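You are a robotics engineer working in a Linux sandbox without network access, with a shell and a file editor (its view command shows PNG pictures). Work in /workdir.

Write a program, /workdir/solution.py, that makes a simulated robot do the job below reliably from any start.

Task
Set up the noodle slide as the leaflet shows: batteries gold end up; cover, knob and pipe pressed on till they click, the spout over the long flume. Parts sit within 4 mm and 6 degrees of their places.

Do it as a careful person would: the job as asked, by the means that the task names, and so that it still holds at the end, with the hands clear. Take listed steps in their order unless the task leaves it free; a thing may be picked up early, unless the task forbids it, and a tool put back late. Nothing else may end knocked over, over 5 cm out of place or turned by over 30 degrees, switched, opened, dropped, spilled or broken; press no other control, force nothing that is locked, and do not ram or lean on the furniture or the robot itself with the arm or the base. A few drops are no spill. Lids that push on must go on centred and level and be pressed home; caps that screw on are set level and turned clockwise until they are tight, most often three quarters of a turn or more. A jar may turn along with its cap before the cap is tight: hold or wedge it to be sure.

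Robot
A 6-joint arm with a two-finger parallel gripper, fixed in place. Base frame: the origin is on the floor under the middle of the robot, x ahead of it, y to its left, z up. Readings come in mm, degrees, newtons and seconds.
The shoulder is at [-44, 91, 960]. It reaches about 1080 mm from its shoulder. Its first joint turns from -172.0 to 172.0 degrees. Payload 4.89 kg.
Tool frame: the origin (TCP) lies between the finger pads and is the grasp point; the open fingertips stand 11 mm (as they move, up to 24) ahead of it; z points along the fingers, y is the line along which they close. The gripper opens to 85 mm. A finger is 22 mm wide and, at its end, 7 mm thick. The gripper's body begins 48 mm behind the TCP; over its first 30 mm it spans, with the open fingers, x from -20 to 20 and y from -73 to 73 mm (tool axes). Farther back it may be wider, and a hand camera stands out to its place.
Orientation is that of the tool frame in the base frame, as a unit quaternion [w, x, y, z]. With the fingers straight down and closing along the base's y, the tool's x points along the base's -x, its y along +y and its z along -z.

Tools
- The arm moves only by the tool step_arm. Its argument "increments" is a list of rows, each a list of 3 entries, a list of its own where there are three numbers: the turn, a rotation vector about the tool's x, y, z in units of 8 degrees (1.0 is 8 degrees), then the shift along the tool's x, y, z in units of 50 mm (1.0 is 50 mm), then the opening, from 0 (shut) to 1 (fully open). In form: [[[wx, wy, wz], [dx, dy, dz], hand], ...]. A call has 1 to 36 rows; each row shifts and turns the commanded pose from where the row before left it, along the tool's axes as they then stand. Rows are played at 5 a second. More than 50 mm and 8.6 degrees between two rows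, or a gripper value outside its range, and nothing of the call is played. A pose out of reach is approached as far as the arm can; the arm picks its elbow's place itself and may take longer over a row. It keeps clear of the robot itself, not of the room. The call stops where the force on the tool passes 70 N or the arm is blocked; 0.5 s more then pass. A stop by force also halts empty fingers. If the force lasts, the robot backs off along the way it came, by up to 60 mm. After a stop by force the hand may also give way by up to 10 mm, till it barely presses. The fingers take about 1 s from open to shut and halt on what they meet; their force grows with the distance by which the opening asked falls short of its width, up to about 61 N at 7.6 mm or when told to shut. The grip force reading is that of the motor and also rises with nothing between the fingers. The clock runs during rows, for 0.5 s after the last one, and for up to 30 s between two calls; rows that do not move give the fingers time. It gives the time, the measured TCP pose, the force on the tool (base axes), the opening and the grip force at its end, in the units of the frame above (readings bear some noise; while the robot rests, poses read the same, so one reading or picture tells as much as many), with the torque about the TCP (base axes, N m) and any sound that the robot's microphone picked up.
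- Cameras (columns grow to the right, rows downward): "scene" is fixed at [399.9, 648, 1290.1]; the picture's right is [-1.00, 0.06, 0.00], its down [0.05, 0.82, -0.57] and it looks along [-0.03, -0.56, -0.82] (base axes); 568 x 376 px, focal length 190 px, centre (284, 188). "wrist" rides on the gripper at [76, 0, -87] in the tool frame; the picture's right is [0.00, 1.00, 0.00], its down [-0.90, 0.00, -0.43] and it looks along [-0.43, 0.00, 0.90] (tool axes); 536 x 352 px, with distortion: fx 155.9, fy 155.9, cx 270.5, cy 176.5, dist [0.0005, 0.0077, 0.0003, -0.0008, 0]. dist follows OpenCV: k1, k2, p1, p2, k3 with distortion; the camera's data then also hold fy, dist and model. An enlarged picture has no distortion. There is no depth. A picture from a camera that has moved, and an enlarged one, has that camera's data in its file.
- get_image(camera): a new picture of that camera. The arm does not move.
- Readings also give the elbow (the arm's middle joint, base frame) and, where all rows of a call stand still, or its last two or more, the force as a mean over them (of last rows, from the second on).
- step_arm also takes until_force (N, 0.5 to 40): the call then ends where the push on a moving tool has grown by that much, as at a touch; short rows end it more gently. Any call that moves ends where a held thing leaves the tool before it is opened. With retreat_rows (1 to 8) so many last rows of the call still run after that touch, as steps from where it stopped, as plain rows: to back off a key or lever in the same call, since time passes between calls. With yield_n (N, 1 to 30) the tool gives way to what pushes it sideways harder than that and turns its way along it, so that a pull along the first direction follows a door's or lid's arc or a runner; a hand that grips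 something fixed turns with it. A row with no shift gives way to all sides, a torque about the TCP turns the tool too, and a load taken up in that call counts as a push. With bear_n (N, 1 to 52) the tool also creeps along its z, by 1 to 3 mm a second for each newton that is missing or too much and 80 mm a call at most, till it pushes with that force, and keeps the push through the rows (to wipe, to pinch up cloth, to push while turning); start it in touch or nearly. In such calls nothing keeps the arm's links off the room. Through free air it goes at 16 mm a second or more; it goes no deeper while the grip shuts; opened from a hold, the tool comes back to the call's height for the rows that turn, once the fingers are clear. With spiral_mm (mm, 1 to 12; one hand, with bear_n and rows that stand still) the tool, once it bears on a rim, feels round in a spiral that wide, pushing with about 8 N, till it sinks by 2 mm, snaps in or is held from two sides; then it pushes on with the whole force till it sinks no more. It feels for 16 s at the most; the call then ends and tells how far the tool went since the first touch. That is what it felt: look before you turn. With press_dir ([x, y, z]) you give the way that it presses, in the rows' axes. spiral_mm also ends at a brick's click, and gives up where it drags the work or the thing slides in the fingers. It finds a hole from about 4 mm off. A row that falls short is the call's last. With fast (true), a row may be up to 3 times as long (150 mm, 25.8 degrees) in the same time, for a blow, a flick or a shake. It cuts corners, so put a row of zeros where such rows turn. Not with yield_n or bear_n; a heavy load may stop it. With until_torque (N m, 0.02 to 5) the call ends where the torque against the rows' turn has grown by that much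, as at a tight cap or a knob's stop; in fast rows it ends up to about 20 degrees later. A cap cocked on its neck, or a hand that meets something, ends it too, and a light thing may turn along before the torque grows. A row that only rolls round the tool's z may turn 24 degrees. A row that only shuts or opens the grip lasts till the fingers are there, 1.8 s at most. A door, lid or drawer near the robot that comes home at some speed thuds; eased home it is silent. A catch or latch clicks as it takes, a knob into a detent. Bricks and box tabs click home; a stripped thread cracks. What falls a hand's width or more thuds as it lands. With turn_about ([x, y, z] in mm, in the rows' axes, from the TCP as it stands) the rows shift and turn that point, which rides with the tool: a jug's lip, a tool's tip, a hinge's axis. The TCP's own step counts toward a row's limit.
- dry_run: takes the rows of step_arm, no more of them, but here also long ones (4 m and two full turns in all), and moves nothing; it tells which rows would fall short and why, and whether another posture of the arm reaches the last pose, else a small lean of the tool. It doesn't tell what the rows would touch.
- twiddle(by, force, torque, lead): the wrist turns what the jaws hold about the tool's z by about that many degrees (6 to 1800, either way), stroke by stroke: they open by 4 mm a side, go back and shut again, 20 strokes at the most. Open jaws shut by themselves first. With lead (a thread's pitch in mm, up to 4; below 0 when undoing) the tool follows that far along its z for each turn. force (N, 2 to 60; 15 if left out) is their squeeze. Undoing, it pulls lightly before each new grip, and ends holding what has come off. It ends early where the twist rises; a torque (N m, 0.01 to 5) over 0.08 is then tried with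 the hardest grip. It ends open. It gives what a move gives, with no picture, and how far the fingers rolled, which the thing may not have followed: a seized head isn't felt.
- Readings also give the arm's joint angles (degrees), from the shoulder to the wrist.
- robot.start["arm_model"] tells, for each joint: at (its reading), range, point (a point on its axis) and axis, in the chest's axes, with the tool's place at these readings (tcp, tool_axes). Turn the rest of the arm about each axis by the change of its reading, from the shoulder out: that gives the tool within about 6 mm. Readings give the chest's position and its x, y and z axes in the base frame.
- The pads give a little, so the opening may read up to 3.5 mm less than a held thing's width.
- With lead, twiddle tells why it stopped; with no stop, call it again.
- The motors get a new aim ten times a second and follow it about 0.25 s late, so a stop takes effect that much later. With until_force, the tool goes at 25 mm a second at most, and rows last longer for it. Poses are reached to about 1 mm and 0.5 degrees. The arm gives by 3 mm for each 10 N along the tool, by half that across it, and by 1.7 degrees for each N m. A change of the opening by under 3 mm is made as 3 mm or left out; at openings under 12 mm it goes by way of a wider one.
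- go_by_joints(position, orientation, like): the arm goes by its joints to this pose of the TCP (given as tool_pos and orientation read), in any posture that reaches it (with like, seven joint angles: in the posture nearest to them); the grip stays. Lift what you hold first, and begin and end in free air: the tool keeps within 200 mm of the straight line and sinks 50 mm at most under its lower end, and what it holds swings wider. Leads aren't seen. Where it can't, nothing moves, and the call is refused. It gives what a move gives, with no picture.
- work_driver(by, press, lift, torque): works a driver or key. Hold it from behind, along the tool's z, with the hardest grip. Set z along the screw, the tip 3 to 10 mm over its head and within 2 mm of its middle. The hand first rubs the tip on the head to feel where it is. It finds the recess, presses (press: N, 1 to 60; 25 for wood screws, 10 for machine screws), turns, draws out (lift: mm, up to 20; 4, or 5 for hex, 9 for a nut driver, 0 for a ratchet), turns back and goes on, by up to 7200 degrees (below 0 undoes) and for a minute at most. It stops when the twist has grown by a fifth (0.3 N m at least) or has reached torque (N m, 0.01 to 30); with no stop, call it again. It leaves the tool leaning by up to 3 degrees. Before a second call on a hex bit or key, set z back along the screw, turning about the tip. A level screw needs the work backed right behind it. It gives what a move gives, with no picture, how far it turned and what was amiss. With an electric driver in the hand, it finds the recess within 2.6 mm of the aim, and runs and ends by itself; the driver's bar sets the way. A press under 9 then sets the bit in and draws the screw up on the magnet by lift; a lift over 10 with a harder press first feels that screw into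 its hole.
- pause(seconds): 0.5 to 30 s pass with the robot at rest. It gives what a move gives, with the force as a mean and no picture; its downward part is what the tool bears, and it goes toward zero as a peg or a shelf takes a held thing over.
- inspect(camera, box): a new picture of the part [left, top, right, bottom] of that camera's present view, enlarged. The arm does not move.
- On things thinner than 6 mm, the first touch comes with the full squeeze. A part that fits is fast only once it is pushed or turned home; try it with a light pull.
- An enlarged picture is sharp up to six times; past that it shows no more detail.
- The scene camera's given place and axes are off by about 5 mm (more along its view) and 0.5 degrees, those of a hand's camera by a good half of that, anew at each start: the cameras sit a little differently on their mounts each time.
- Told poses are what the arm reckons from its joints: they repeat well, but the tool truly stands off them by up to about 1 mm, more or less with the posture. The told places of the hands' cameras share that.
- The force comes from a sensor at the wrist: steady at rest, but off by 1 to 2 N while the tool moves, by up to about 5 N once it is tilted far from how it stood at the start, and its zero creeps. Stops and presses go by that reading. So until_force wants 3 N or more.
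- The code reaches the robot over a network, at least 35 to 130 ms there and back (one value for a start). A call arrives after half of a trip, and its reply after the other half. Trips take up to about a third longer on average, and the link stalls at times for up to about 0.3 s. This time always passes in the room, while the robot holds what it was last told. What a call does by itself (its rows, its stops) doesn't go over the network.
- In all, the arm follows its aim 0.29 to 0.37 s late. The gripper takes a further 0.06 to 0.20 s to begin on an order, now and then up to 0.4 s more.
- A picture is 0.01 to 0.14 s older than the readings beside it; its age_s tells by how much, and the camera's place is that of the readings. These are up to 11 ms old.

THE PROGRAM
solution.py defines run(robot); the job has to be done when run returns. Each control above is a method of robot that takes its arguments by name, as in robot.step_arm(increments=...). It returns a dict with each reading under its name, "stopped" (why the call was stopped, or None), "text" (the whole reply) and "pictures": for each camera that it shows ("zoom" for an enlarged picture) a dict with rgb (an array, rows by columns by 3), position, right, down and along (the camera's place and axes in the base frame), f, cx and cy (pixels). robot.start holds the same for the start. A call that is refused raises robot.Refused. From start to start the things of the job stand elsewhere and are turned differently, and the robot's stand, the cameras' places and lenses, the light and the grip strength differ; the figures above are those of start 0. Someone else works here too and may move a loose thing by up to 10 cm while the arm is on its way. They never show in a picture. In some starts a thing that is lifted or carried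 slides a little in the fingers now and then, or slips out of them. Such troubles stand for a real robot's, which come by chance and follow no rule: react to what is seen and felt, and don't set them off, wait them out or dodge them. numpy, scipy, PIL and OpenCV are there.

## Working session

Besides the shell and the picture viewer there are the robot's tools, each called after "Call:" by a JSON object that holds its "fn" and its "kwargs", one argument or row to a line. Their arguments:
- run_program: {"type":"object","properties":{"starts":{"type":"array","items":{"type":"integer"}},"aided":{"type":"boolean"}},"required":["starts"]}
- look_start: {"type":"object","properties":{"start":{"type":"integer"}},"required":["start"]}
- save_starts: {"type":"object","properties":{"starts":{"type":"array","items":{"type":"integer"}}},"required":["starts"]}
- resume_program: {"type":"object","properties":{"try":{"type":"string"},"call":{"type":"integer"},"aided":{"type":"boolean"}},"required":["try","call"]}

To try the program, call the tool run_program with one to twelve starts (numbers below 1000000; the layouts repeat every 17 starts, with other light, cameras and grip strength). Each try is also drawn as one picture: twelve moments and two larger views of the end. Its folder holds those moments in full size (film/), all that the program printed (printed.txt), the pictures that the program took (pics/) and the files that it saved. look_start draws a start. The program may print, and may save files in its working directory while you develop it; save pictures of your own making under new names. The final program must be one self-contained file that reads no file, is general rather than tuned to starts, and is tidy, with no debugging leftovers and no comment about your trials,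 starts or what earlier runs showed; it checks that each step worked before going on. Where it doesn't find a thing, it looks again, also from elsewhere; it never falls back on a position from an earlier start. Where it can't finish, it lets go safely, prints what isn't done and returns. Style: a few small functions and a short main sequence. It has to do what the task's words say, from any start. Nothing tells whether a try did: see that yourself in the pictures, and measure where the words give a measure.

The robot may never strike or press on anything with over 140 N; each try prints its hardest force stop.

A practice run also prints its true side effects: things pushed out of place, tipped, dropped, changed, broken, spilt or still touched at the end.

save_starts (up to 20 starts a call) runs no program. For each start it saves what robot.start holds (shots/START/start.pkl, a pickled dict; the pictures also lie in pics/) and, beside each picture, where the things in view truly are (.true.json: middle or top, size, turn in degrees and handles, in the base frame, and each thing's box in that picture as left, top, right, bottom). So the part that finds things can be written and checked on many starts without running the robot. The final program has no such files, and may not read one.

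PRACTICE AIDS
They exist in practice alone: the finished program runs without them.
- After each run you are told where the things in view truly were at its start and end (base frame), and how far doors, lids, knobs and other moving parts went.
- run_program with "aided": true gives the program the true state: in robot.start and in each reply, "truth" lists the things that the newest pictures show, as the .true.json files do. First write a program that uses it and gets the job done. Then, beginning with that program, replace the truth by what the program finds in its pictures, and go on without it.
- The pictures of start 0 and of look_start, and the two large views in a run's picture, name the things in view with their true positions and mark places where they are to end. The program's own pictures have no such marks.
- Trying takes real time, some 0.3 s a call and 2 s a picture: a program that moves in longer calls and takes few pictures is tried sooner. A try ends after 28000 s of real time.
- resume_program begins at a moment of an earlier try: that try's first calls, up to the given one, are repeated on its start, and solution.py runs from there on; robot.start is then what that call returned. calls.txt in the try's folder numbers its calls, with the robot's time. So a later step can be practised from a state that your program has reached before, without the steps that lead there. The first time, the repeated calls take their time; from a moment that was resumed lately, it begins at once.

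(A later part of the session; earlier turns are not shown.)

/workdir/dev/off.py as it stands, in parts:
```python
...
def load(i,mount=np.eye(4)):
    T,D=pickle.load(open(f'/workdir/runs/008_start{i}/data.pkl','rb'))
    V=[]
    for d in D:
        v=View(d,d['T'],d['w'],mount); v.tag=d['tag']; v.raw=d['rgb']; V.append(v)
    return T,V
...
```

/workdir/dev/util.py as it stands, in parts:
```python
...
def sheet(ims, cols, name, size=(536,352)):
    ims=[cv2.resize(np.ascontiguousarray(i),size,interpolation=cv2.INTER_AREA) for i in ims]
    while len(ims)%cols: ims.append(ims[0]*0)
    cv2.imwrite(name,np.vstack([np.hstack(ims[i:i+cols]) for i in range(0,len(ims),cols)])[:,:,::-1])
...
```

```bash
cd /workdir; cat dev/p3_arm.py dev/p4_vision.py; cat dev/collect.py dev/off.py dev/util.py dev/t_cal.py
```

```text
# ---------------------------------------------------------------- the arm

FULL_OPENING = 85.
CAMERA = pose((76, 0, -87)) @ pitch(-25.5) @ spin(90)
WAIST, SIDE_STEP, ARM_SPAN, WRIST_STEP, HAND_LENGTH = np.array([60., 0., 960.]), 134., 817., 100., 242.


def fingertip(opening):
    """How far the fingertips stand ahead of the TCP."""
    return 24 - 57.15 * (1 - np.sqrt(1 - (opening / 114.3 - .105) ** 2))


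def finger_boxes(opening):
    """Boxes round the fingers and their links, as (low corner, high corner) in the tool's frame."""
    y, z = opening / 2, fingertip(opening)
    wide = max(y + 32, 70)
    one = np.array([[(-11, y, z - 38), (11, y + 7.5, z)],
                    [(-9, y + 7, z - 40), (9, y + 14.5, z - 5)],
                    [(-14, y + 1, z - 56), (14, y + 22, z - 32)],
                    [(-19, y - 4, z - 58), (19, y + 33, z - 39)],
                    [(-19, y, -48), (19, (y + 33 + wide) / 2, z - 52)],
                    [(-20, 0, -90), (20, wide + 2, -48)]])
    return np.r_[one, np.sort(one * (1, -1, 1), axis=1)]


def hand_boxes(opening):
    """Boxes round the whole hand with its camera."""
    body = [[(-57, -24, -125), (0, 24, -76)], [(0, -16, -125), (100, 16, -76)], [(-40, -40, -290), (40, 40, -86)]]
    return np.r_[finger_boxes(opening), body]


def box_corners(boxes):
    return np.array([list(product(*box.T)) for box in boxes])


def wrist(tool):
    """For a pose of the tool: the wrist's three joints, how far the arm is stretched, and the last joint's angle."""
    centre = tool[:3, 3] - HAND_LENGTH * tool[:3, 2]
    out = centre - WAIST
    waist = np.arctan2(out[1], out[0]) - np.arcsin(min(1, SIDE_STEP / length(out[:2])))
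    side = np.array([-np.sin(waist), np.cos(waist), 0])
    back = np.cross(side, tool[:3, 2])
    back /= length(back)
    joints = np.array([centre, centre + WRIST_STEP * back, centre + WRIST_STEP * back - SIDE_STEP * side])
    return joints, length(joints[2] - WAIST), heading((back @ tool[:3, 0], -back @ tool[:3, 1]))


def lean_of(tool):
    return angle_between(tool[:3, 2], -UP)


def reachable(tool, spare=8):
    joints, stretch, roll = wrist(tool)
    inboard = length(joints[:, :2] - WAIST[:2]).min()
    return stretch < ARM_SPAN - spare and inboard > 190 and abs(roll) < 172 - spare / 2 and lean_of(tool) < 62


def lean_and_yaw(tool):
    """The tool's orientation as a lean from straight down and a yaw that doesn't pass the last joint's stop."""
    lean = turn_onto(-UP, tool[:3, 2])
    yaw = heading(-(pose(turn=-lean) @ tool)[:3, 0])
    joints, _, roll = wrist(tool)
    expected = heading(joints[2] - WAIST) - roll
    return lean, expected + wrapped(yaw - expected)


def way(start, end, stride=45., swing=8.):
    """Poses along the straight way between two poses of the tool."""
    (lean0, yaw0), (lean1, yaw1) = lean_and_yaw(start), lean_and_yaw(end)
    shift = end[:3, 3] - start[:3, 3]
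    steps = int(max(length(shift) / stride, (length(lean1 - lean0) + abs(yaw1 - yaw0)) / swing)) + 1
    return [pose(start[:3, 3] + s * shift, lean0 + s * (lean1 - lean0)) @ spin(yaw0 + s * (yaw1 - yaw0)) @ DOWN
            for s in np.arange(1, steps + 1) / steps]


# ---------------------------------------------------------------- pictures

def ramp(x, zero, one):
    return np.clip((x - zero) / (one - zero), 0, 1)


def colour_chances(rgb):
    """For each pixel, how well it suits each colour, from 0 to 1."""
    hue, sat, value = cv2.split(cv2.cvtColor(rgb / 255, cv2.COLOR_RGB2HSV))

    def hued(low, high, soft):
        return ramp(abs(wrapped(hue - (low + high) / 2)), (high - low) / 2 + soft, (high - low) / 2) * ramp(value, .03, .08)

    plain = ramp(sat, .26, .16)
    return np.stack([plain, plain * ramp(value, .3, .75), hued(-10, 9, 5) * ramp(sat, .4, .55),
                     hued(38, 54, 6) * ramp(sat, .25, .5), hued(38, 54, 6) * ramp(sat, .15, .25),
                     hued(63, 88, 8) * ramp(sat, .15, .3), hued(102, 145, 12) * ramp(sat, .15, .3),
                     hued(210, 245, 12) * ramp(sat, .2, .35), hued(14, 30, 6) * ramp(sat, .12, .25)])


class View:
    """An enlarged picture of the hand's camera, with the hand as it stood."""

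    def __init__(self, picture, tool, opening, mount):
        self.rgb = cv2.GaussianBlur(picture["rgb"].astype(np.float32), (0, 0), .7)
        self.colours = colour_chances(self.rgb)
        self.focal, self.centre = picture["f"], np.array([picture["cx"], picture["cy"]]) - .5
        self.size = np.array(self.rgb.shape[1::-1])
        axes = np.array([picture["right"], picture["down"], picture["along"]]).T
        self.told = pose(picture["position"], Rotation.from_matrix(axes).as_rotvec(degrees=True))
        self.camera = self.told @ mount
        self.tool = tool
        fingers = Shape([block(GREY, *box.T) for box in finger_boxes(opening)])
        self.fingers = apply(tool, fingers.corners)[fingers.faces]
        self.free = np.ones(self.rgb.shape[:2], np.float32)
        for box in box_corners(finger_boxes(opening)):
            cv2.fillConvexPoly(self.free, cv2.convexHull(self.project(apply(tool, box))[0].astype(np.int32)), 0)

    def project(self, points):
        local = apply(inverse(self.camera), points)
        depth = np.maximum(local[..., 2], 1)
        return local[..., :2] / depth[..., None] * self.focal + self.centre, depth

    def shows(self, pixels, margin=0):
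        return ((pixels >= margin) & (pixels <= self.size - 1 - margin)).all(-1)

    def scale(self, point):
        """Pixels to a mm at this point."""
        return self.focal / self.project(point)[1]


def sample(image, pixels):
    """The image's values at these pixels; 0 outside it."""
    flat = np.asarray(pixels, np.float32).reshape(-1, 2)
    grid = np.pad(flat, ((0, -len(flat) % 256 or 256), (0, 0))).reshape(-1, 256, 2)
    values = cv2.remap(image, grid, None, cv2.INTER_LINEAR).reshape(-1, *image.shape[2:])
    return values[:len(flat)].reshape(*pixels.shape[:-1], *image.shape[2:])


# ---------------------------------------------------------------- fitting a model to the edges in pictures

def cross2(a, b):
    return a[..., 0] * b[..., 1] - a[..., 1] * b[..., 0]


def hidden(view, points, triangles):
    """Which of the points lie behind one of the triangles."""
    if not len(points):
        return np.zeros(0, bool)
    pixels, depth = view.project(points)
    corners, away = view.project(triangles)
    area = cross2(corners[:, 1] - corners[:, 0], corners[:, 2] - corners[:, 0])
    near = (area < -.05) & (away.min(1) > 5) & (away.min(1) < depth.max())
    near &= (corners.max(1) > pixels.min(0)).all(1) & (corners.min(1) < pixels.max(0)).all(1)
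    a, b = corners[near][:, [1, 2, 0]], corners[near][:, [2, 0, 1]]
    lines = np.stack([a[..., 1] - b[..., 1], b[..., 0] - a[..., 0], cross2(a, b)]) / area[near, None]
    spots = np.c_[pixels, np.ones(len(pixels))].astype(np.float32)
    share = [spots @ lines[..., k].astype(np.float32) for k in range(3)]
    nearness = spots @ (lines / away[near]).sum(2).astype(np.float32)
    covered = np.minimum(np.minimum(share[0], share[1]), share[2]) >= 0
    return (covered & (nearness > 1 / np.maximum(depth[:, None] - .8, .1))).any(1)


@dataclass
class Outline:
    """Points on the lines that a model shows in a view."""
    points: np.ndarray
    normals: np.ndarray
    colours: np.ndarray
    is_border: np.ndarray


def outline(shape, T, view, screens, count=220):
    """The model's visible lines, with the points in the model's frame. Screens are triangles that may hide it."""
    corners = apply(T, shape.corners)
    pixels = view.project(corners)[0]
    faces = pixels[shape.faces]
    facing = cross2(faces[:, 1] - faces[:, 0], faces[:, 2] - faces[:, 0]) < 0
    ends, sides, crease = shape.edges
    border = facing[sides[:, 0]] != facing[sides[:, 1]]
    drawn = np.flatnonzero(border | crease & facing[sides].any(1))
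    inside = np.clip(pixels, 0, view.size)
    spans = length(inside[ends[drawn, 1]] - inside[ends[drawn, 0]])
    spans = np.where(spans > 0, length(pixels[ends[drawn, 1]] - pixels[ends[drawn, 0]]), 0).clip(1e-6, 1500)
    marks = np.arange(1, spans.sum(), max(3, spans.sum() / count))
    which = np.searchsorted(np.cumsum(spans), marks)
    share, edge = ((np.cumsum(spans)[which] - marks) / spans[which])[:, None], drawn[which]
    points = shape.corners[ends[edge, 0]] * share + shape.corners[ends[edge, 1]] * (1 - share)
    seen = view.shows(view.project(apply(T, points))[0], 4)
    seen[seen] = ~hidden(view, apply(T, points[seen]), np.r_[corners[shape.faces], view.fingers, screens])
    points, edge = points[seen], edge[seen]
    along = pixels[ends[edge, 1]] - pixels[ends[edge, 0]]
    face = np.where(facing[sides[edge, 0]], sides[edge, 0], sides[edge, 1])
    normals = along[:, ::-1] * (1, -1) / length(along)[:, None]
    normals *= np.where(((pixels[ends[edge, 0]] - faces[face].mean(1)) * normals).sum(1) < 0, -1, 1)[:, None]
    return Outline(points, normals, shape.face_colours[face], border[edge])


def nearest_edges(view, lines, pixels, reach):
    """For each outline point: how far along its normal the picture has a fitting edge, and how sure that is."""
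    steps = np.arange(-int(reach) - 3, int(reach) + 3.1, .5)
    probes = pixels[:, None] + steps[:, None] * lines.normals[:, None]
    aside = (lines.normals[:, ::-1] * (1.5, -1.5))[:, None]
    profile = sum(sample(view.rgb, probes + k * aside) for k in (-1, 0, 1)) / 3
    slope = length(profile[:, 2:] - profile[:, :-2]) / (profile[:, 1:-1].max(2) + 60) * 200
    own = np.zeros(probes.shape[:2])
    for colour in np.unique(lines.colours):
        own[lines.colours == colour] = sample(view.colours[colour], probes[lines.colours == colour])
    before, peak, after = slope[:, 2:-4], slope[:, 3:-3], slope[:, 4:-2]
    within, beyond = own[:, :-8], own[:, 8:]
    suits = (.1 + .9 * within) * np.where(lines.is_border[:, None], 1 - .6 * beyond, .6)
    sure = ramp(peak, 1.5, 8) * (peak >= before) * (peak >= after) * view.shows(probes[:, 4:-4], 2)
    best = np.argmax(sure * suits * peak ** .25 * np.exp(-(steps[4:-4] / reach) ** 2), 1)
    row = np.arange(len(pixels))
    a, b, c = before[row, best], peak[row, best], after[row, best]
    offset = steps[4:-4][best] + np.clip((a - c) / np.minimum(a - 2 * b + c, -1e-6), -1, 1) / 4
    return offset, sure[row, best] * (.2 + .8 * within[row, best])


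def edge_terms(shape, T, view, lines, reach):
    """The gaps between outline and edges in mm, their weights, and how they change with the model's pose and the
    camera's. The model turns about its middle."""
    points = apply(T, lines.points)
    pixels, depth = view.project(points)
    scale = view.focal / depth
    offset, weight = nearest_edges(view, lines, pixels, max(2, reach * scale.mean()))
    across = np.c_[lines.normals, -((pixels - view.centre) * lines.normals).sum(1) / view.focal]
    pull = across @ view.camera[:3, :3].T
    by_model = np.c_[pull, np.radians(np.cross(points - apply(T, shape.middle), pull))]
    by_camera = -np.c_[across, np.radians(np.cross(apply(inverse(view.camera), points), across))]
    return offset / scale, weight, np.c_[by_model, by_camera], 1 / scale


def fit(shape, T, views, screens, reach=6, slack=(20, 20, 20, 20, 20, 20), calibrate=False):
    """Moves the model onto the edges in the views. Slack tells how far it's expected to shift and turn.
    With calibrate, the camera's place on the hand is adjusted as well."""
    start = T
    give = np.r_[slack, np.array([8, 8, 8, 1, 1, 1]) * (1 if calibrate else 1e-6)]
    for turn, span in enumerate(np.geomspace(reach, .8, 4 + int(reach / 1.5))):
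        if turn % 2 == 0:
            outlines = [(view, outline(shape, T, view, screens)) for view in views]
        terms = [edge_terms(shape, T, view, lines, span) for view, lines in outlines if len(lines.points)]
        if not terms:
            break
        gap, weight, change, grain = (np.concatenate(column) for column in zip(*terms))
        gone = np.r_[apply(T, shape.middle) - apply(start, shape.middle), turn_of(T @ inverse(start)), np.zeros(6)]
        step = np.zeros(12)
        for _ in range(5):
            trust = weight / (1 + ((gap - change @ step) / (.25 * span + .3 * grain)) ** 2) / (.6 + 2 * grain) ** 2
            step = np.linalg.solve(change.T @ (change * trust[:, None]) + np.diag(give ** -2),
                                   change.T @ (trust * gap) - gone / give ** 2)
        T = shifted(turned(T, step[3:6], apply(T, shape.middle)), step[:3])
        for view in views if calibrate else ():
            view.camera = view.camera @ pose(step[6:9], step[9:])
    return T


def agreement(shape, T, views, screens):
    """The share of the model's visible lines that lie on edges of the right colour, and how many were looked at."""
    marks = [np.zeros(0)]
    for view in views:
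        lines = outline(shape, T, view, screens)
        if len(lines.points):
            gap, weight, _, grain = edge_terms(shape, T, view, lines, 1)
            marks.append(weight * ramp(abs(gap), .5 + 1.2 * grain, .3 + .5 * grain))
    marks = np.concatenate(marks)
    return marks.sum() / max(len(marks), 1), len(marks)


NO_SCREENS = np.zeros((0, 3, 3))
LEVEL = (30, 30, 30, .05, .05, 20)


# ---------------------------------------------------------------- searching

def seen_from_above(views, image_of, middle, half, grain):
    """The mean of the views' images on the level plane through middle; rows run along x and columns along y."""
    steps = np.arange(-half, half + .1, grain)
    plane = middle + np.stack(np.meshgrid(steps, steps, [0.], indexing="ij"), -1)[:, :, 0]
    total, count = 0, 1e-3
    for view in views:
        pixels = view.project(plane)[0]
        free = sample(view.free, pixels)
        total, count = total + sample(image_of(view), pixels) * free, count + free
    return plane, (total / count).astype(np.float32)


def match_flat(plane, image, pattern, half, yaws):
    """Where and how turned a pattern, given as a function of x and y, matches an image of the plane best."""
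    grain = plane[1, 0, 0] - plane[0, 0, 0]
    border = int(half / grain)
    steps = np.arange(-border, border + 1) * grain
    patch = np.stack(np.meshgrid(steps, steps, [0.], indexing="ij"), -1)[:, :, 0]
    image = cv2.copyMakeBorder(image, *[border] * 4, cv2.BORDER_CONSTANT)
    found = []
    for yaw in yaws:
        template = pattern(*apply(spin(-yaw), patch)[..., :2].transpose(2, 0, 1)).astype(np.float32)
        scores = cv2.matchTemplate(image, template / template.clip(0).sum(), cv2.TM_CCORR)
        found.append((scores.max(), yaw, plane[np.unravel_index(scores.argmax(), scores.shape)]))
    score, yaw, at = max(found, key=lambda entry: entry[0])
    return score, pose(at) @ spin(yaw)


def ring_pattern(x, y):
    rings = [(BASIN_RING, 49), (CUP_RINGS[0], 26), (CUP_RINGS[1], 26)]
    off = np.min([abs(np.hypot(x - cx, y - cy) - radius) for (cx, cy), radius in rings], 0)
    return np.exp(-(off / 4) ** 2) - np.exp(-(off / 12) ** 2) / 3


def search_base(view, around):
    """The base's pose from its three white rings, or None."""
    found = []
    for rise in (0, -20, 20):
        plane, image = seen_from_above([view], lambda v: v.rgb.min(2) / 255, around + UP * rise, 450, 2.5)
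        found.append(match_flat(plane, image, ring_pattern, 200, range(0, 360, 3)))
    score, T = max(found, key=lambda entry: entry[0])
    return shifted(T, (0, 0, -19.6)) if score > .05 else None

import pickle
class A:
    def __init__(s,r): s.r=r; s.take(r.start)
    def take(s,rep):
        q=rep['orientation']; s.T=np.eye(4); s.T[:3,:3]=Rotation.from_quat([*q[1:],q[0]]).as_matrix(); s.T[:3,3]=rep['tool_pos']; s.rep=rep
    def move(s,T):
        P=[s.T]+way(s.T,T); rows=[]
        for a,b in zip(P,P[1:]):
            d=inverse(a)@b; rows.append([list(turn_of(d)/8),list(d[:3,3]/50),1])
        rows+=[[[0,0,0],[0,0,0],1]]*2
        for i in range(0,len(rows),36): s.take(s.r.step_arm(increments=rows[i:i+36]))
        e=inverse(T)@s.T
        if length(e[:3,3])>4 or s.rep['stopped']: print('err',e[:3,3].round(1),turn_of(e).round(1),s.rep['stopped'],wrist(T)[1:],s.rep['joint angles'])
def vp(P,az,el,dist,off=20):
    rad=heading(P-WAIST)
    for k in np.arange(0,1.01,.1):
        e=el-(el-40)*k; z=az+wrapped(rad-az)*k*.7
        T=pose(P)@spin(z)@pitch(e-90)@pose((0,0,dist))@pitch(25.5-off)@DOWN@pose((-76,0,87))
        if reachable(T) and T[2,3]>915: return T
    print('no vp',P,az,el); 
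def run(robot):
    a=A(robot); TT=robot.start['truth']; D=[]
    def shot(tag,P,half):
        q=apply(inverse(a.T@CAMERA),P); u,v=q[:2]/q[2]*155.9+(270.5,176.5); h=min(max(half*155.9/q[2],352/12),176); w=h*536/352
        u=np.clip(u,w,536-w); v=np.clip(v,h,352-h)
        rep=robot.inspect(camera='wrist',box=[u-w,v-h,u+w,v+h]); z=rep['pictures']['zoom']; z.update(tag=tag,T=a.T,w=85); D.append(z)
        for t in rep['truth']:
            if not any(t['name']==o['name'] and length(np.subtract(t['centre'],o['centre']))<10 for o in TT): TT.append(t)
    def see(tag,P,az,el,dist,half,off=20):
        T=vp(np.array(P,float),az,el,dist,off)
        if T is not None:
            if a.T[2,3]<1000 or T[2,3]<1000:
                if a.T[2,3]<960: a.move(shifted(a.T,(0,0,960-a.T[2,3])))
            a.move(T); shot(tag,P,half)
    a.move(shifted(a.T,(0,0,1100-a.T[2,3])))
    see('first',(600,220,760),0,75,480,330,25)
    b=np.array([t for t in TT if 'base' in t['name']][0]['centre']); b[2]=760
    for az,el in ((0,85),(0,45),(70,55),(150,75),(-70,55),(-120,75)): see('cal',b,az,el,350,140,15)
    for dy in (-380,-180,20,220,420): see('top',b+(0,dy,0),0,85,420,235,25)
    for dy in (420,220,-50,-300): see('obl',b+(0,dy,0),0,50,450,200,20)
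    for n in ('battery cover','flow knob','spout pipe','long flume','short flume'):
        t=[t for t in TT if t['name']==n][0]; P=np.array(t['centre']); rad=heading(P-WAIST)
        for az in (-45,45): see(n,P,rad+az,55,300,max(t['size'])/2+35,12)
    pickle.dump((TT,D),open('data.pkl','wb'))
import sys,pickle,time,glob; sys.path.insert(0,'/workdir/dev')
from util import sheet
src=''.join(open(f).read() for f in sorted(glob.glob('/workdir/dev/p[0-9]_*.py')))
exec(compile(src,'sol','exec'))
STARTS=(0,1,2,5,6,7,8,9,10,13,14,15)
def load(i,mount=np.eye(4)):
    T,D=pickle.load(open(f'/workdir/runs/008_start{i}/data.pkl','rb'))
    V=[]
    for d in D:
        v=View(d,d['T'],d['w'],mount); v.tag=d['tag']; v.raw=d['rgb']; V.append(v)
    return T,V
def draw(v,items,screens=NO_SCREENS,flip=True):
    im=(v.raw if hasattr(v,'raw') else v.rgb.astype(np.uint8)).copy()
    for s,T in items:
        for p in v.project(apply(T,outline(s,T,v,screens,900).points))[0]: im[int(round(p[1])),int(round(p[0]))]=(255,0,255)
    return im[::-1,::-1] if flip else im
import numpy as np, cv2, pickle
def sheet(ims, cols, name, size=(536,352)):
    ims=[cv2.resize(np.ascontiguousarray(i),size,interpolation=cv2.INTER_AREA) for i in ims]
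    while len(ims)%cols: ims.append(ims[0]*0)
    cv2.imwrite(name,np.vstack([np.hstack(ims[i:i+cols]) for i in range(0,len(ims),cols)])[:,:,::-1])
def proj(c, P):
    d = np.asarray(P, float) - c['position']
    z = d @ c['along']
    return np.stack([c['cx'] + c['f']*(d @ c['right'])/z, c['cy'] + c['f']*(d @ c['down'])/z], -1), z
def ortho(c, O, U, Vv, ur, vr, s, grid=10):
    u=np.arange(ur[0],ur[1],1/s); v=np.arange(vr[1],vr[0],-1/s)
    P=np.array(O,float)+u[None,:,None]*np.array(U,float)+v[:,None,None]*np.array(Vv,float)
    uv,_=proj(c,P); uv=(uv-.5).astype(np.float32)
    im=cv2.remap(c['rgb'],uv[...,0],uv[...,1],cv2.INTER_CUBIC); o=im.copy()
    for g in range(int(np.ceil(ur[0]/grid))*grid,int(ur[1]),grid):
        x=int((g-ur[0])*s); cv2.line(o,(x,0),(x,9999),(255,0,255) if g%50==0 else (0,255,255),1)
        if g%(2*grid)==0: cv2.putText(im,str(g),(x+1,10),0,.35,(255,0,0),1); cv2.putText(o,str(g),(x+1,10),0,.35,(255,0,0),1)
    for g in range(int(np.ceil(vr[0]/grid))*grid,int(vr[1]),grid):
        y=int((vr[1]-g)*s); cv2.line(o,(0,y),(9999,y),(255,0,255) if g%50==0 else (0,255,255),1)
        if g%(2*grid)==0: cv2.putText(im,str(g),(0,y-1),0,.35,(255,0,0),1); cv2.putText(o,str(g),(0,y-1),0,.35,(255,0,0),1)
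    return cv2.addWeighted(im,.7,o,.3,0)
from off import *
out={}
for i in STARTS:
    T,V=load(i); t0=time.time(); b=[t for t in T if 'base' in t['name']][0]
    B=search_base(V[0],np.array([600,220,762.])); t1=time.time()
    B0=B; cal=[v for v in V if v.tag in('cal','first')]
    B=fit(BASE,B,cal[:1],NO_SCREENS,8,LEVEL)
    B=fit(BASE,B,cal,NO_SCREENS,12,LEVEL,True); B=fit(BASE,B,cal,NO_SCREENS,3,LEVEL,True)
    M=inverse(cal[0].told)@cal[0].camera; out[i]=(B,M)
    print(i,(B0[:3,3]-[*b['centre'][:2],742]).round(1),round(heading(B0[:3,0])),'->',(B[:3,3]-[*b['centre'][:2],742]).round(2),round(heading(B[:3,0]),2),'mount',M[:3,3].round(1),turn_of(M).round(2),np.round([agreement(BASE,B,[v],NO_SCREENS)[0] for v in cal],2),round(t1-t0,1),round(time.time()-t1,1))
pickle.dump(out,open('cal.pkl','wb'))
```

```bash
cd /workdir; cat dev/exp0.py dev/motion0.py; head -60 layouts.txt; python3 -c "
import json;print(json.dumps(json.load(open('shots/0/pics/000_scene.true.json')))[:2500])"; ls shots/0 shots/0/pics
```

```text
import numpy as np, cv2, pickle
from scipy.spatial.transform import Rotation as Rot

def quat_R(q):
    return Rot.from_quat([q[1], q[2], q[3], q[0]]).as_matrix()
def Rz(d): return Rot.from_euler('z', d, degrees=True).as_matrix()
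def Ry(d): return Rot.from_euler('y', d, degrees=True).as_matrix()
def Rx(d): return Rot.from_euler('x', d, degrees=True).as_matrix()
DOWN = np.diag([-1., 1., -1.])

class Arm:
    def __init__(s, robot):
        s.r = robot; s.hand = robot.start['gripper_width']/85.; s.hand=min(1,s.hand); s.take(robot.start)
    def take(s, rep):
        s.rep = rep
        s.p = np.array(rep['tool_pos'], float); s.R = quat_R(rep['orientation'])
        return rep
    def rows(s, p0, R0, p1, R1, step=45., ang=8.):
        rv = Rot.from_matrix(R0.T @ R1).as_rotvec(degrees=True)
        n = max(1, int(np.ceil(max(np.linalg.norm(p1-p0)/step, np.linalg.norm(rv)/ang))))
        out = []; R = R0
        for i in range(n):
            out.append([list(rv/n/8), list(R.T @ (p1-p0)/n/50), s.hand])
            R = R @ Rot.from_rotvec(rv/n, degrees=True).as_matrix()
        return out
    def move(s, p, R=None, step=45., **kw):
        p = np.array(p, float); R = s.R if R is None else R
        rows = s.rows(s.p, s.R, p, R, step)
        for i in range(0, len(rows), 36):
            s.take(s.r.step_arm(increments=rows[i:i+36], **kw))
        return s.rep
    def grip(s, w):
        s.hand = w/85.
        return s.take(s.r.step_arm(increments=[[[0,0,0],[0,0,0],s.hand]]))

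def proj(c, P):
    d = np.asarray(P, float) - c['position']
    z = d @ c['along']
    return np.stack([c['cx'] + c['f']*(d @ c['right'])/z, c['cy'] + c['f']*(d @ c['down'])/z], -1), z
def wrist_cam(a):
    R=a.R
    return dict(position=a.p+R@np.array([76,0,-87.]), right=R@np.array([0,1,0.]), down=R@np.array([-.9028,0,-.4302]), along=R@np.array([-.4302,0,.9028]), f=155.9,cx=270.5,cy=176.5)
def zoom_at(a, P, half):
    c=wrist_cam(a); uv,z=proj(c,P); h=max(half*c['f']/z,352/12); w=h*536/352
    u=np.clip(uv[0],w,536-w); v=np.clip(uv[1],h,352-h)
    return a.r.inspect(camera='wrist', box=[u-w,v-h,u+w,v+h])['pictures']['zoom']
def look(a, P, dist, elev, az, off=20):
    """camera at dist from P, seen at elevation elev from azimuth az (0: from the robot's side)"""
    d = Rz(az)@np.array([np.cos(np.radians(elev)),0,-np.sin(np.radians(elev))])
    cam = np.asarray(P,float)-d*dist
    R = Rz(az)@Ry(-(90-elev-25.5+off))@DOWN
    a.move(cam-R@np.array([76,0,-87.]), R)

def tip(w): return 24-57.15*(1-np.sqrt(1-(w/2/57.15-.105)**2))
def say(tag,rep):
    extra=[l for l in rep['text'].split('\n') if l.split(':')[0] not in ('t','tool_pos','orientation','force','torque','gripper_width','grip_force','joint angles','elbow','chest position','chest axes',"joints allow a turn about the tool's z of")]
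    print(tag,rep['tool_pos'],'F',rep['force'],'w',rep['gripper_width'],rep['grip_force'],rep['stopped'] or '',extra or '')
def truth(a,name,near):
    T=a.r.get_image(camera='wrist')['truth']
    c=[t for t in T if t['name']==name]
    t=min(c,key=lambda t:np.linalg.norm(np.array(t['centre'][:2])-near[:2])) if c else None
    return t and (t['centre'],t['yaw'],t['tilt'],t['foot_top_z'])
def pick(a,xy,ztip,yaw,w,op=12,sq=5,H=960):
    a.move([a.p[0],a.p[1],max(H,a.p[2])]); a.move([*xy,H],Rz(yaw)@DOWN); a.grip(w+op)
    a.move([*xy,ztip+tip(w)+30],Rz(yaw)@DOWN); a.move([*xy,ztip+tip(w)],Rz(yaw)@DOWN,step=10)
    say('grip',a.grip(max(w-sq,0))); a.move([*xy,H],Rz(yaw)@DOWN,step=25)
def put(a,xy,ztip,yaw,w,press=0,H=960,above=25,op=12):
    R=Rz(yaw)@DOWN; z=ztip+tip(w)
    a.move([*xy,H],R); a.move([*xy,z+above],R,step=25); a.move([*xy,z+above],R)
    print('expect z',z)
    say('touch',a.move([*xy,z-8],R,step=2,until_force=5))
    say('pause',a.take(a.r.pause(seconds=.5)))
    for f in press or ():
        say('press %d'%f,a.take(a.r.step_arm(increments=[[[0,0,0],[0,0,0],a.hand]]*6,bear_n=f)))
    say('open',a.grip(w+op)); a.move([a.p[0],a.p[1],z+60],R,step=15)
def show(a,D,tag,half,off=20):
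    sc=a.r.start['pictures']['scene']; p0,R0=a.p,a.R
    a.move([420,400,1100],DOWN); 
    for R,p in ((Rx(50)@DOWN,[420,430,1150]),(Rx(95)@DOWN,[420,430,1200])):
        if 'flume' in tag: R=R@Rz(0)
        a.move(p,R); a.take(a.r.pause(seconds=.5))
        uv,z=proj(sc,a.p+a.R[:,2]*off); h=half*sc['f']/z
        z=a.r.inspect(camera='scene',box=[max(uv[0]-h*1.5,0),max(uv[1]-h,0),uv[0]+h*1.5,uv[1]+h])['pictures']['zoom']
        z['tag']=tag;z['p']=a.p;z['R']=a.R;D.append(z)
    z=zoom_at(a,a.p+a.R[:,2]*off,half); z['tag']=tag;z['p']=a.p;z['R']=a.R;D.append(z)
    a.move([420,400,1100],DOWN)
import numpy as np, cv2, pickle
from scipy.spatial.transform import Rotation as Rot

def quat_R(q):
    return Rot.from_quat([q[1], q[2], q[3], q[0]]).as_matrix()
def Rz(d): return Rot.from_euler('z', d, degrees=True).as_matrix()
def Ry(d): return Rot.from_euler('y', d, degrees=True).as_matrix()
def Rx(d): return Rot.from_euler('x', d, degrees=True).as_matrix()
DOWN = np.diag([-1., 1., -1.])

class Arm:
    def __init__(s, robot):
        s.r = robot; s.hand = robot.start['gripper_width']/85.; s.hand=min(1,s.hand); s.take(robot.start)
    def take(s, rep):
        s.rep = rep
        s.p = np.array(rep['tool_pos'], float); s.R = quat_R(rep['orientation'])
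        return rep
    def rows(s, p0, R0, p1, R1, step=45., ang=8.):
        rv = Rot.from_matrix(R0.T @ R1).as_rotvec(degrees=True)
        n = max(1, int(np.ceil(max(np.linalg.norm(p1-p0)/step, np.linalg.norm(rv)/ang))))
        out = []; R = R0
        for i in range(n):
            out.append([list(rv/n/8), list(R.T @ (p1-p0)/n/50), s.hand])
            R = R @ Rot.from_rotvec(rv/n, degrees=True).as_matrix()
        return out
    def move(s, p, R=None, step=45., **kw):
        p = np.array(p, float); R = s.R if R is None else R
        rows = s.rows(s.p, s.R, p, R, step)
        for i in range(0, len(rows), 36):
            s.take(s.r.step_arm(increments=rows[i:i+36], **kw))
        return s.rep
    def grip(s, w):
        s.hand = w/85.
        return s.take(s.r.step_arm(increments=[[[0,0,0],[0,0,0],s.hand]]))

def proj(c, P):
    d = np.asarray(P, float) - c['position']
    z = d @ c['along']
    return np.stack([c['cx'] + c['f']*(d @ c['right'])/z, c['cy'] + c['f']*(d @ c['down'])/z], -1), z
def wrist_cam(a):
    R=a.R
    return dict(position=a.p+R@np.array([76,0,-87.]), right=R@np.array([0,1,0.]), down=R@np.array([-.9028,0,-.4302]), along=R@np.array([-.4302,0,.9028]), f=155.9,cx=270.5,cy=176.5)
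def zoom_at(a, P, half):
    c=wrist_cam(a); uv,z=proj(c,P); h=max(half*c['f']/z,352/12); w=h*536/352
    u=np.clip(uv[0],w,536-w); v=np.clip(uv[1],h,352-h)
    return a.r.inspect(camera='wrist', box=[u-w,v-h,u+w,v+h])['pictures']['zoom']
def look(a, P, dist, elev, az, off=20):
    """camera at dist from P, seen at elevation elev from azimuth az (0: from the robot's side)"""
    d = Rz(az)@np.array([np.cos(np.radians(elev)),0,-np.sin(np.radians(elev))])
    cam = np.asarray(P,float)-d*dist
    R = Rz(az)@Ry(-(90-elev-25.5+off))@DOWN
    a.move(cam-R@np.array([76,0,-87.]), R)
== 0 [320.0, 498.8, 1092.9] scene [ 399.9  648.  1290.1] [-0.0317 -0.5642 -0.825 ] 190.3 (376, 568, 3) wrist f 155.9 (352, 536, 3) [-0.1, -0.0, 959.9] [60.0, 0.0, 0.0]
    battery cover [526.0, 193.0, 755.0] [66.0, 36.0, 26.0] 9.0 0 [742.0, 768.0] 
    dipping cup [704.0, 38.0, 765.0] [56.0, 56.0, 46.0] -173.0 0 [742.0, 788.0] 
    dipping cup [805.0, 62.0, 765.0] [56.0, 56.0, 46.0] -90.0 0 [742.0, 788.0] 
    flow knob [530.0, 85.0, 751.0] [26.0, 26.0, 18.0] 157.0 0 [742.0, 760.0] 
    long flume [639.0, 755.0, 766.0] [241.0, 38.0, 59.0] 49.0 7 [722.0, 809.0] 
    noodle basin [831.0, -65.0, 766.0] [120.0, 120.0, 48.0] 158.0 0 [742.0, 790.0] 
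    noodle slide base [685.0, 300.0, 776.0] [340.0, 220.0, 68.0] -90.0 0 [742.0, 810.0] 
    noodle strainer [640.0, -68.0, 760.0] [122.0, 122.0, 36.0] -90.0 0 [742.0, 778.0] 
    pump battery [523.0, 303.0, 767.0] [26.0, 26.0, 50.0] 169.0 0 [742.0, 792.0] 
    pump battery [560.0, 15.0, 767.0] [26.0, 26.0, 50.0] -90.0 0 [742.0, 792.0] 
    short flume [672.0, 618.0, 770.0] [200.0, 38.0, 57.0] -180.0 0 [742.0, 799.0] 
    short pillar [529.0, 415.0, 771.0] [24.0, 24.0, 59.0] -179.0 0 [742.0, 801.0] 
    short pillar [708.0, 520.0, 771.0] [24.0, 24.0, 59.0] 0.0 0 [742.0, 801.0] 
    spout pipe [611.0, 516.0, 755.0] [71.0, 36.0, 150.0] 92.0 93 [730.0, 780.0] 
    tall pillar [751.0, 522.0, 800.0] [24.0, 24.0, 116.0] -90.0 0 [742.0, 858.0] 
    tall pillar [813.0, 522.0, 800.0] [24.0, 24.0, 116.0] -90.0 0 [742.0, 858.0] 
== 1 [372.7, 444.9, 1007.0] scene [ 399.8  648.9 1449.6] [-0.0625 -0.3146 -0.9472] 279.1 (376, 568, 3) wrist f 155.9 (352, 536, 3) [0.0, -0.0, 959.9] [60.0, 0.0, 0.0]
    battery cover [585.0, 40.0, 755.0] [66.0, 36.0, 26.0] 164.0 0 [742.0, 768.0] 
    dipping cup [665.0, 62.0, 765.0] [56.0, 56.0, 46.0] -90.0 0 [742.0, 788.0] 
    dipping cup [755.0, 62.0, 765.0] [56.0, 56.0, 46.0] -90.0 0 [742.0, 788.0] 
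    flow knob [454.0, -84.0, 743.0] [26.0, 26.0, 18.0] -78.0 84 [725.0, 761.0] 
    long flume [740.0, 714.0, 772.0] [241.0, 38.0, 59.0] -23.0 0 [742.0, 801.0] 
    noodle basin [760.0, -74.0, 766.0] [120.0, 120.0, 48.0] -91.0 0 [742.0, 790.0] 
    noodle slide base [635.0, 300.0, 776.0] [340.0, 220.0, 68.0] -90.0 0 [742.0, 810.0] 
    noodle strainer [590.0, -68.0, 760.0] [122.0, 122.0, 36.0] -90.0 0 [742.0, 778.0] 
    pump battery [481.0, -17.0, 767.0] [26.0, 26.0, 50.0] 57.0 0 [742.0, 792.0] 
    pump battery [503.0, 87.0, 767.0] [26.0, 26.0, 50.0] 160.0 0 [742.0, 792.0] 
    short flume [622.0, 618.0, 770.0] [200.0, 38.0, 57.0] -180.0 0 [742.0, 799.0] 
    short pillar [476.0, 458.0, 771.0] [24.0, 24.0, 59.0] -162.0 0 [742.0, 801.0] 
    short pillar [577.0, 522.0, 771.0] [24.0, 24.0, 59.0] -90.0 0 [742.0, 801.0] 
    spout pipe [518.0, 528.0, 750.0] [71.0, 36.0, 150.0] -82.0 93 [719.0, 782.0] 
    tall pillar [701.0, 522.0, 800.0] [24.0, 24.0, 116.0] -90.0 0 [742.0, 858.0] 
    tall pillar [763.0, 522.0, 800.0] [24.0, 24.0, 116.0] -90.0 0 [742.0, 858.0] 
== 2 [453.1, 250.6, 1079.4] scene [ 401.5  648.2 1290.3] [ 0.4032 -0.5088 -0.7606] 230.8 (376, 568, 3) wrist f 155.9 (352, 536, 3) [-0.1, -0.0, 959.9] [60.0, 0.0, 0.0]
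    battery cover [583.0, -40.0, 755.0] [66.0, 36.0, 26.0] -90.0 0 [742.0, 768.0] 
    dipping cup [656.0, -34.0, 765.0] [56.0, 56.0, 46.0] 56.0 0 [742.0, 788.0] 
    dipping cup [841.0, -91.0, 753.0] [56.0, 56.0, 46.0] 113.0 0 [730.0, 776.0] 
    flow knob [496.0, 128.0, 751.0] [26.0, 26.0, 18.0] -173.0 0 [742.0, 760.0] 
    long flume [633.0, 595.0, 772.0] [241.0, 38.0, 59.0] 180.0 0 [742.0, 801.0] 
    noodle basin [727.0, -165.0, 766.0] [120.0, 120.0, 48.0] -90.0 0 [742.0, 790.0] 
    noodle slide base [635.0, 200.0, 776.0] [340.0, 220.0, 68.0] -90.0 0 [742.0, 810.0] 
    noodle strainer [506.0, -172.0, 760.0] [122.0, 122.0, 36.0] -40.0 0 [742.0, 778.0] 
    pump battery [474.0, 80.0, 767.0] [26.0, 26.0, 50.0] 99.0 0 [742.0, 792.0] 
    pump battery [499.0, -56.0, 767.0] [26.0, 26.0, 50.0] 152.0 0 [742.0, 792.0] 
    short flume [622.0, 518.0, 770.0] [200.0, 38.0, 57.0] 180.0 0 [742.0, 799.0] 
    short pillar [602.0, 421.0, 771.0] [24.0, 24.0, 59.0] 94.0 0 [742.0, 801.0] 
    short pillar [639.0, 422.0, 771.0] [24.0, 24.0, 59.0] -90.0 0 [742.0, 801.0] 
    spout pipe [491.0, 339.0, 750.0] [71.0, 36.0, 150.0] -53.0 95 [718.0, 782.0] 
    tall pillar [701.0, 422.0, 800.0] [24.0, 24.0, 116.0] -90.0 0 [742.0, 858.0] 
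    tall pillar [763.0, 422.0, 800.0] [24.0, 24.0, 116.0] -90.0 0 [742.0, 858.0] 
== 3 [433.7, 258.7, 1079.3] scene [  51.6  499.2 1449.9] [ 0.4641 -0.2426 -0.8519] 258.0 (376, 568, 3) wrist f 155.9 (352, 536, 3) [-0.1, 0.0, 960.1] [60.0, 0.0, 0.0]
    battery cover [480.0, -44.0, 755.0] [66.0, 36.0, 26.0] -90.0 0 [742.0, 768.0] 
    dipping cup [562.0, -41.0, 765.0] [56.0, 56.0, 46.0] -90.0 0 [742.0, 788.0] 
    dipping cup [634.0, -24.0, 765.0] [56.0, 56.0, 46.0] -97.0 0 [742.0, 788.0] 
    flow knob [377.0, -134.0, 751.0] [26.0, 26.0, 18.0] -152.0 0 [742.0, 760.0] 
    long flume [476.0, 633.0, 769.0] [241.0, 38.0, 59.0] -23.0 7 [726.0, 812.0] 
    noodle basin [686.0, -160.0, 766.0] [120.0, 120.0, 48.0] -163.0 0 [742.0, 790.0] 
    noodle slide base [531.0, 197.0, 776.0] [340.0, 220.0, 68.0] -90.0 0 [742.0, 810.0] 
    noodle strainer [488.0, -171.0, 760.0] [122.0, 122.0, 36.0] -90.0 0 [742.0, 778.0] 
{"time_s": 0.0, "things": [{"name": "noodle slide base", "centre": [685.0, 300.0, 776.0], "size": [340.0, 220.0, 68.0], "yaw": -90.0, "tilt": 0, "foot_top_z": [742.0, 810.0], "box": [133, 159, 231, 253]}, {"name": "pump battery", "centre": [523.0, 303.0, 767.0], "size": [26.0, 26.0, 50.0], "yaw": 169.0, "tilt": 0, "foot_top_z": [742.0, 792.0], "box": [236, 188, 246, 202]}, {"name": "dipping cup", "centre": [805.0, 62.0, 765.0], "size": [56.0, 56.0, 46.0], "yaw": -90.0, "tilt": 0, "foot_top_z": [742.0, 788.0], "box": [163, 139, 182, 156]}, {"name": "tall pillar", "centre": [813.0, 522.0, 800.0], "size": [24.0, 24.0, 116.0], "yaw": -90.0, "tilt": 0, "foot_top_z": [742.0, 858.0], "box": [91, 259, 134, 279]}, {"name": "short pillar", "centre": [708.0, 520.0, 771.0], "size": [24.0, 24.0, 59.0], "yaw": 0.0, "tilt": 0, "foot_top_z": [742.0, 801.0], "box": [154, 262, 174, 275]},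 {"name": "pump battery", "centre": [560.0, 15.0, 767.0], "size": [26.0, 26.0, 50.0], "yaw": -90.0, "tilt": 0, "foot_top_z": [742.0, 792.0], "box": [232, 130, 241, 143]}, {"name": "dipping cup", "centre": [704.0, 38.0, 765.0], "size": [56.0, 56.0, 46.0], "yaw": -173.0, "tilt": 0, "foot_top_z": [742.0, 788.0], "box": [191, 134, 208, 151]}, {"name": "tall pillar", "centre": [751.0, 522.0, 800.0], "size": [24.0, 24.0, 116.0], "yaw": -90.0, "tilt": 0, "foot_top_z": [742.0, 858.0], "box": [120, 257, 157, 277]}, {"name": "short pillar", "centre": [529.0, 415.0, 771.0], "size": [24.0, 24.0, 59.0], "yaw": -179.0, "tilt": 0, "foot_top_z": [742.0, 801.0], "box": [231, 220, 242, 234]}, {"name": "noodle basin", "centre": [831.0, -65.0, 766.0], "size": [120.0, 120.0, 48.0], "yaw": 158.0, "tilt": 0, "foot_top_z": [742.0, 790.0], "box": [158, 114, 190, 139]}, {"name": "noodle strainer", "centre": [640.0, -68.0, 760.0], "size": [122.0, 122.0, 36.0], "yaw": -90.0, "tilt": 0, "foot_top_z": [742.0, 778.0], "box": [206, 117, 234, 138]}, {"name": "short flume", "centre": [672.0, 618.0, 770.0], "size": [200.0, 38.0, 57.0], "yaw": -180.0, "tilt": 0, "foot_top_z": [742.0, 799.0], "box": [110, 299, 212, 326]}, {"name": "long flume", "centre": [639.0, 755.0, 766.0], "size": [241.0, 38.0, 59.0], "yaw": 49.0, "tilt": 7, "foot_top_z": [722.0, 809.0], "box": [166, 330, 214, 376]}, {"name": "battery cover", "centre": [526.0, 193.0, 755.0], "size": [66.0, 36.0, 26.0], "yaw": 9.0, "tilt": 0, "foot_top_z": [742.0, 768.0], "box": [233, 164, 253, 179]}, {"name": "flow knob", "centre": [530.0, 85.0, 751.0], "size": [26.0, 26.0
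shots/0:
pics
start.pkl

shots/0/pics:
000_scene.json
000_scene.png
000_scene.true.json
000_wrist.json
000_wrist.png
000_wrist.true.json
```

View /workdir/start0/pics/000_scene.png

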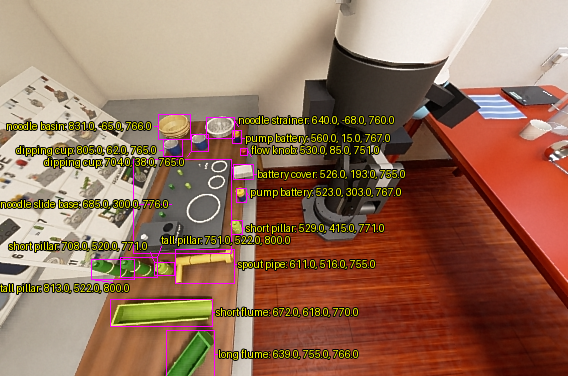

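```bash
cd /workdir/dev; cat > t_show.py <<'E'
from off import *
ims=[]
for i in (5,14,10):
    T,V=load(i)
    ims+=[v.raw[::-1,::-1] for v in V if v.tag in('first','obl')][:4]
sheet(ims,3,'/workdir/v.png')
E
python3 t_show.py
```

```text
(no output)
```

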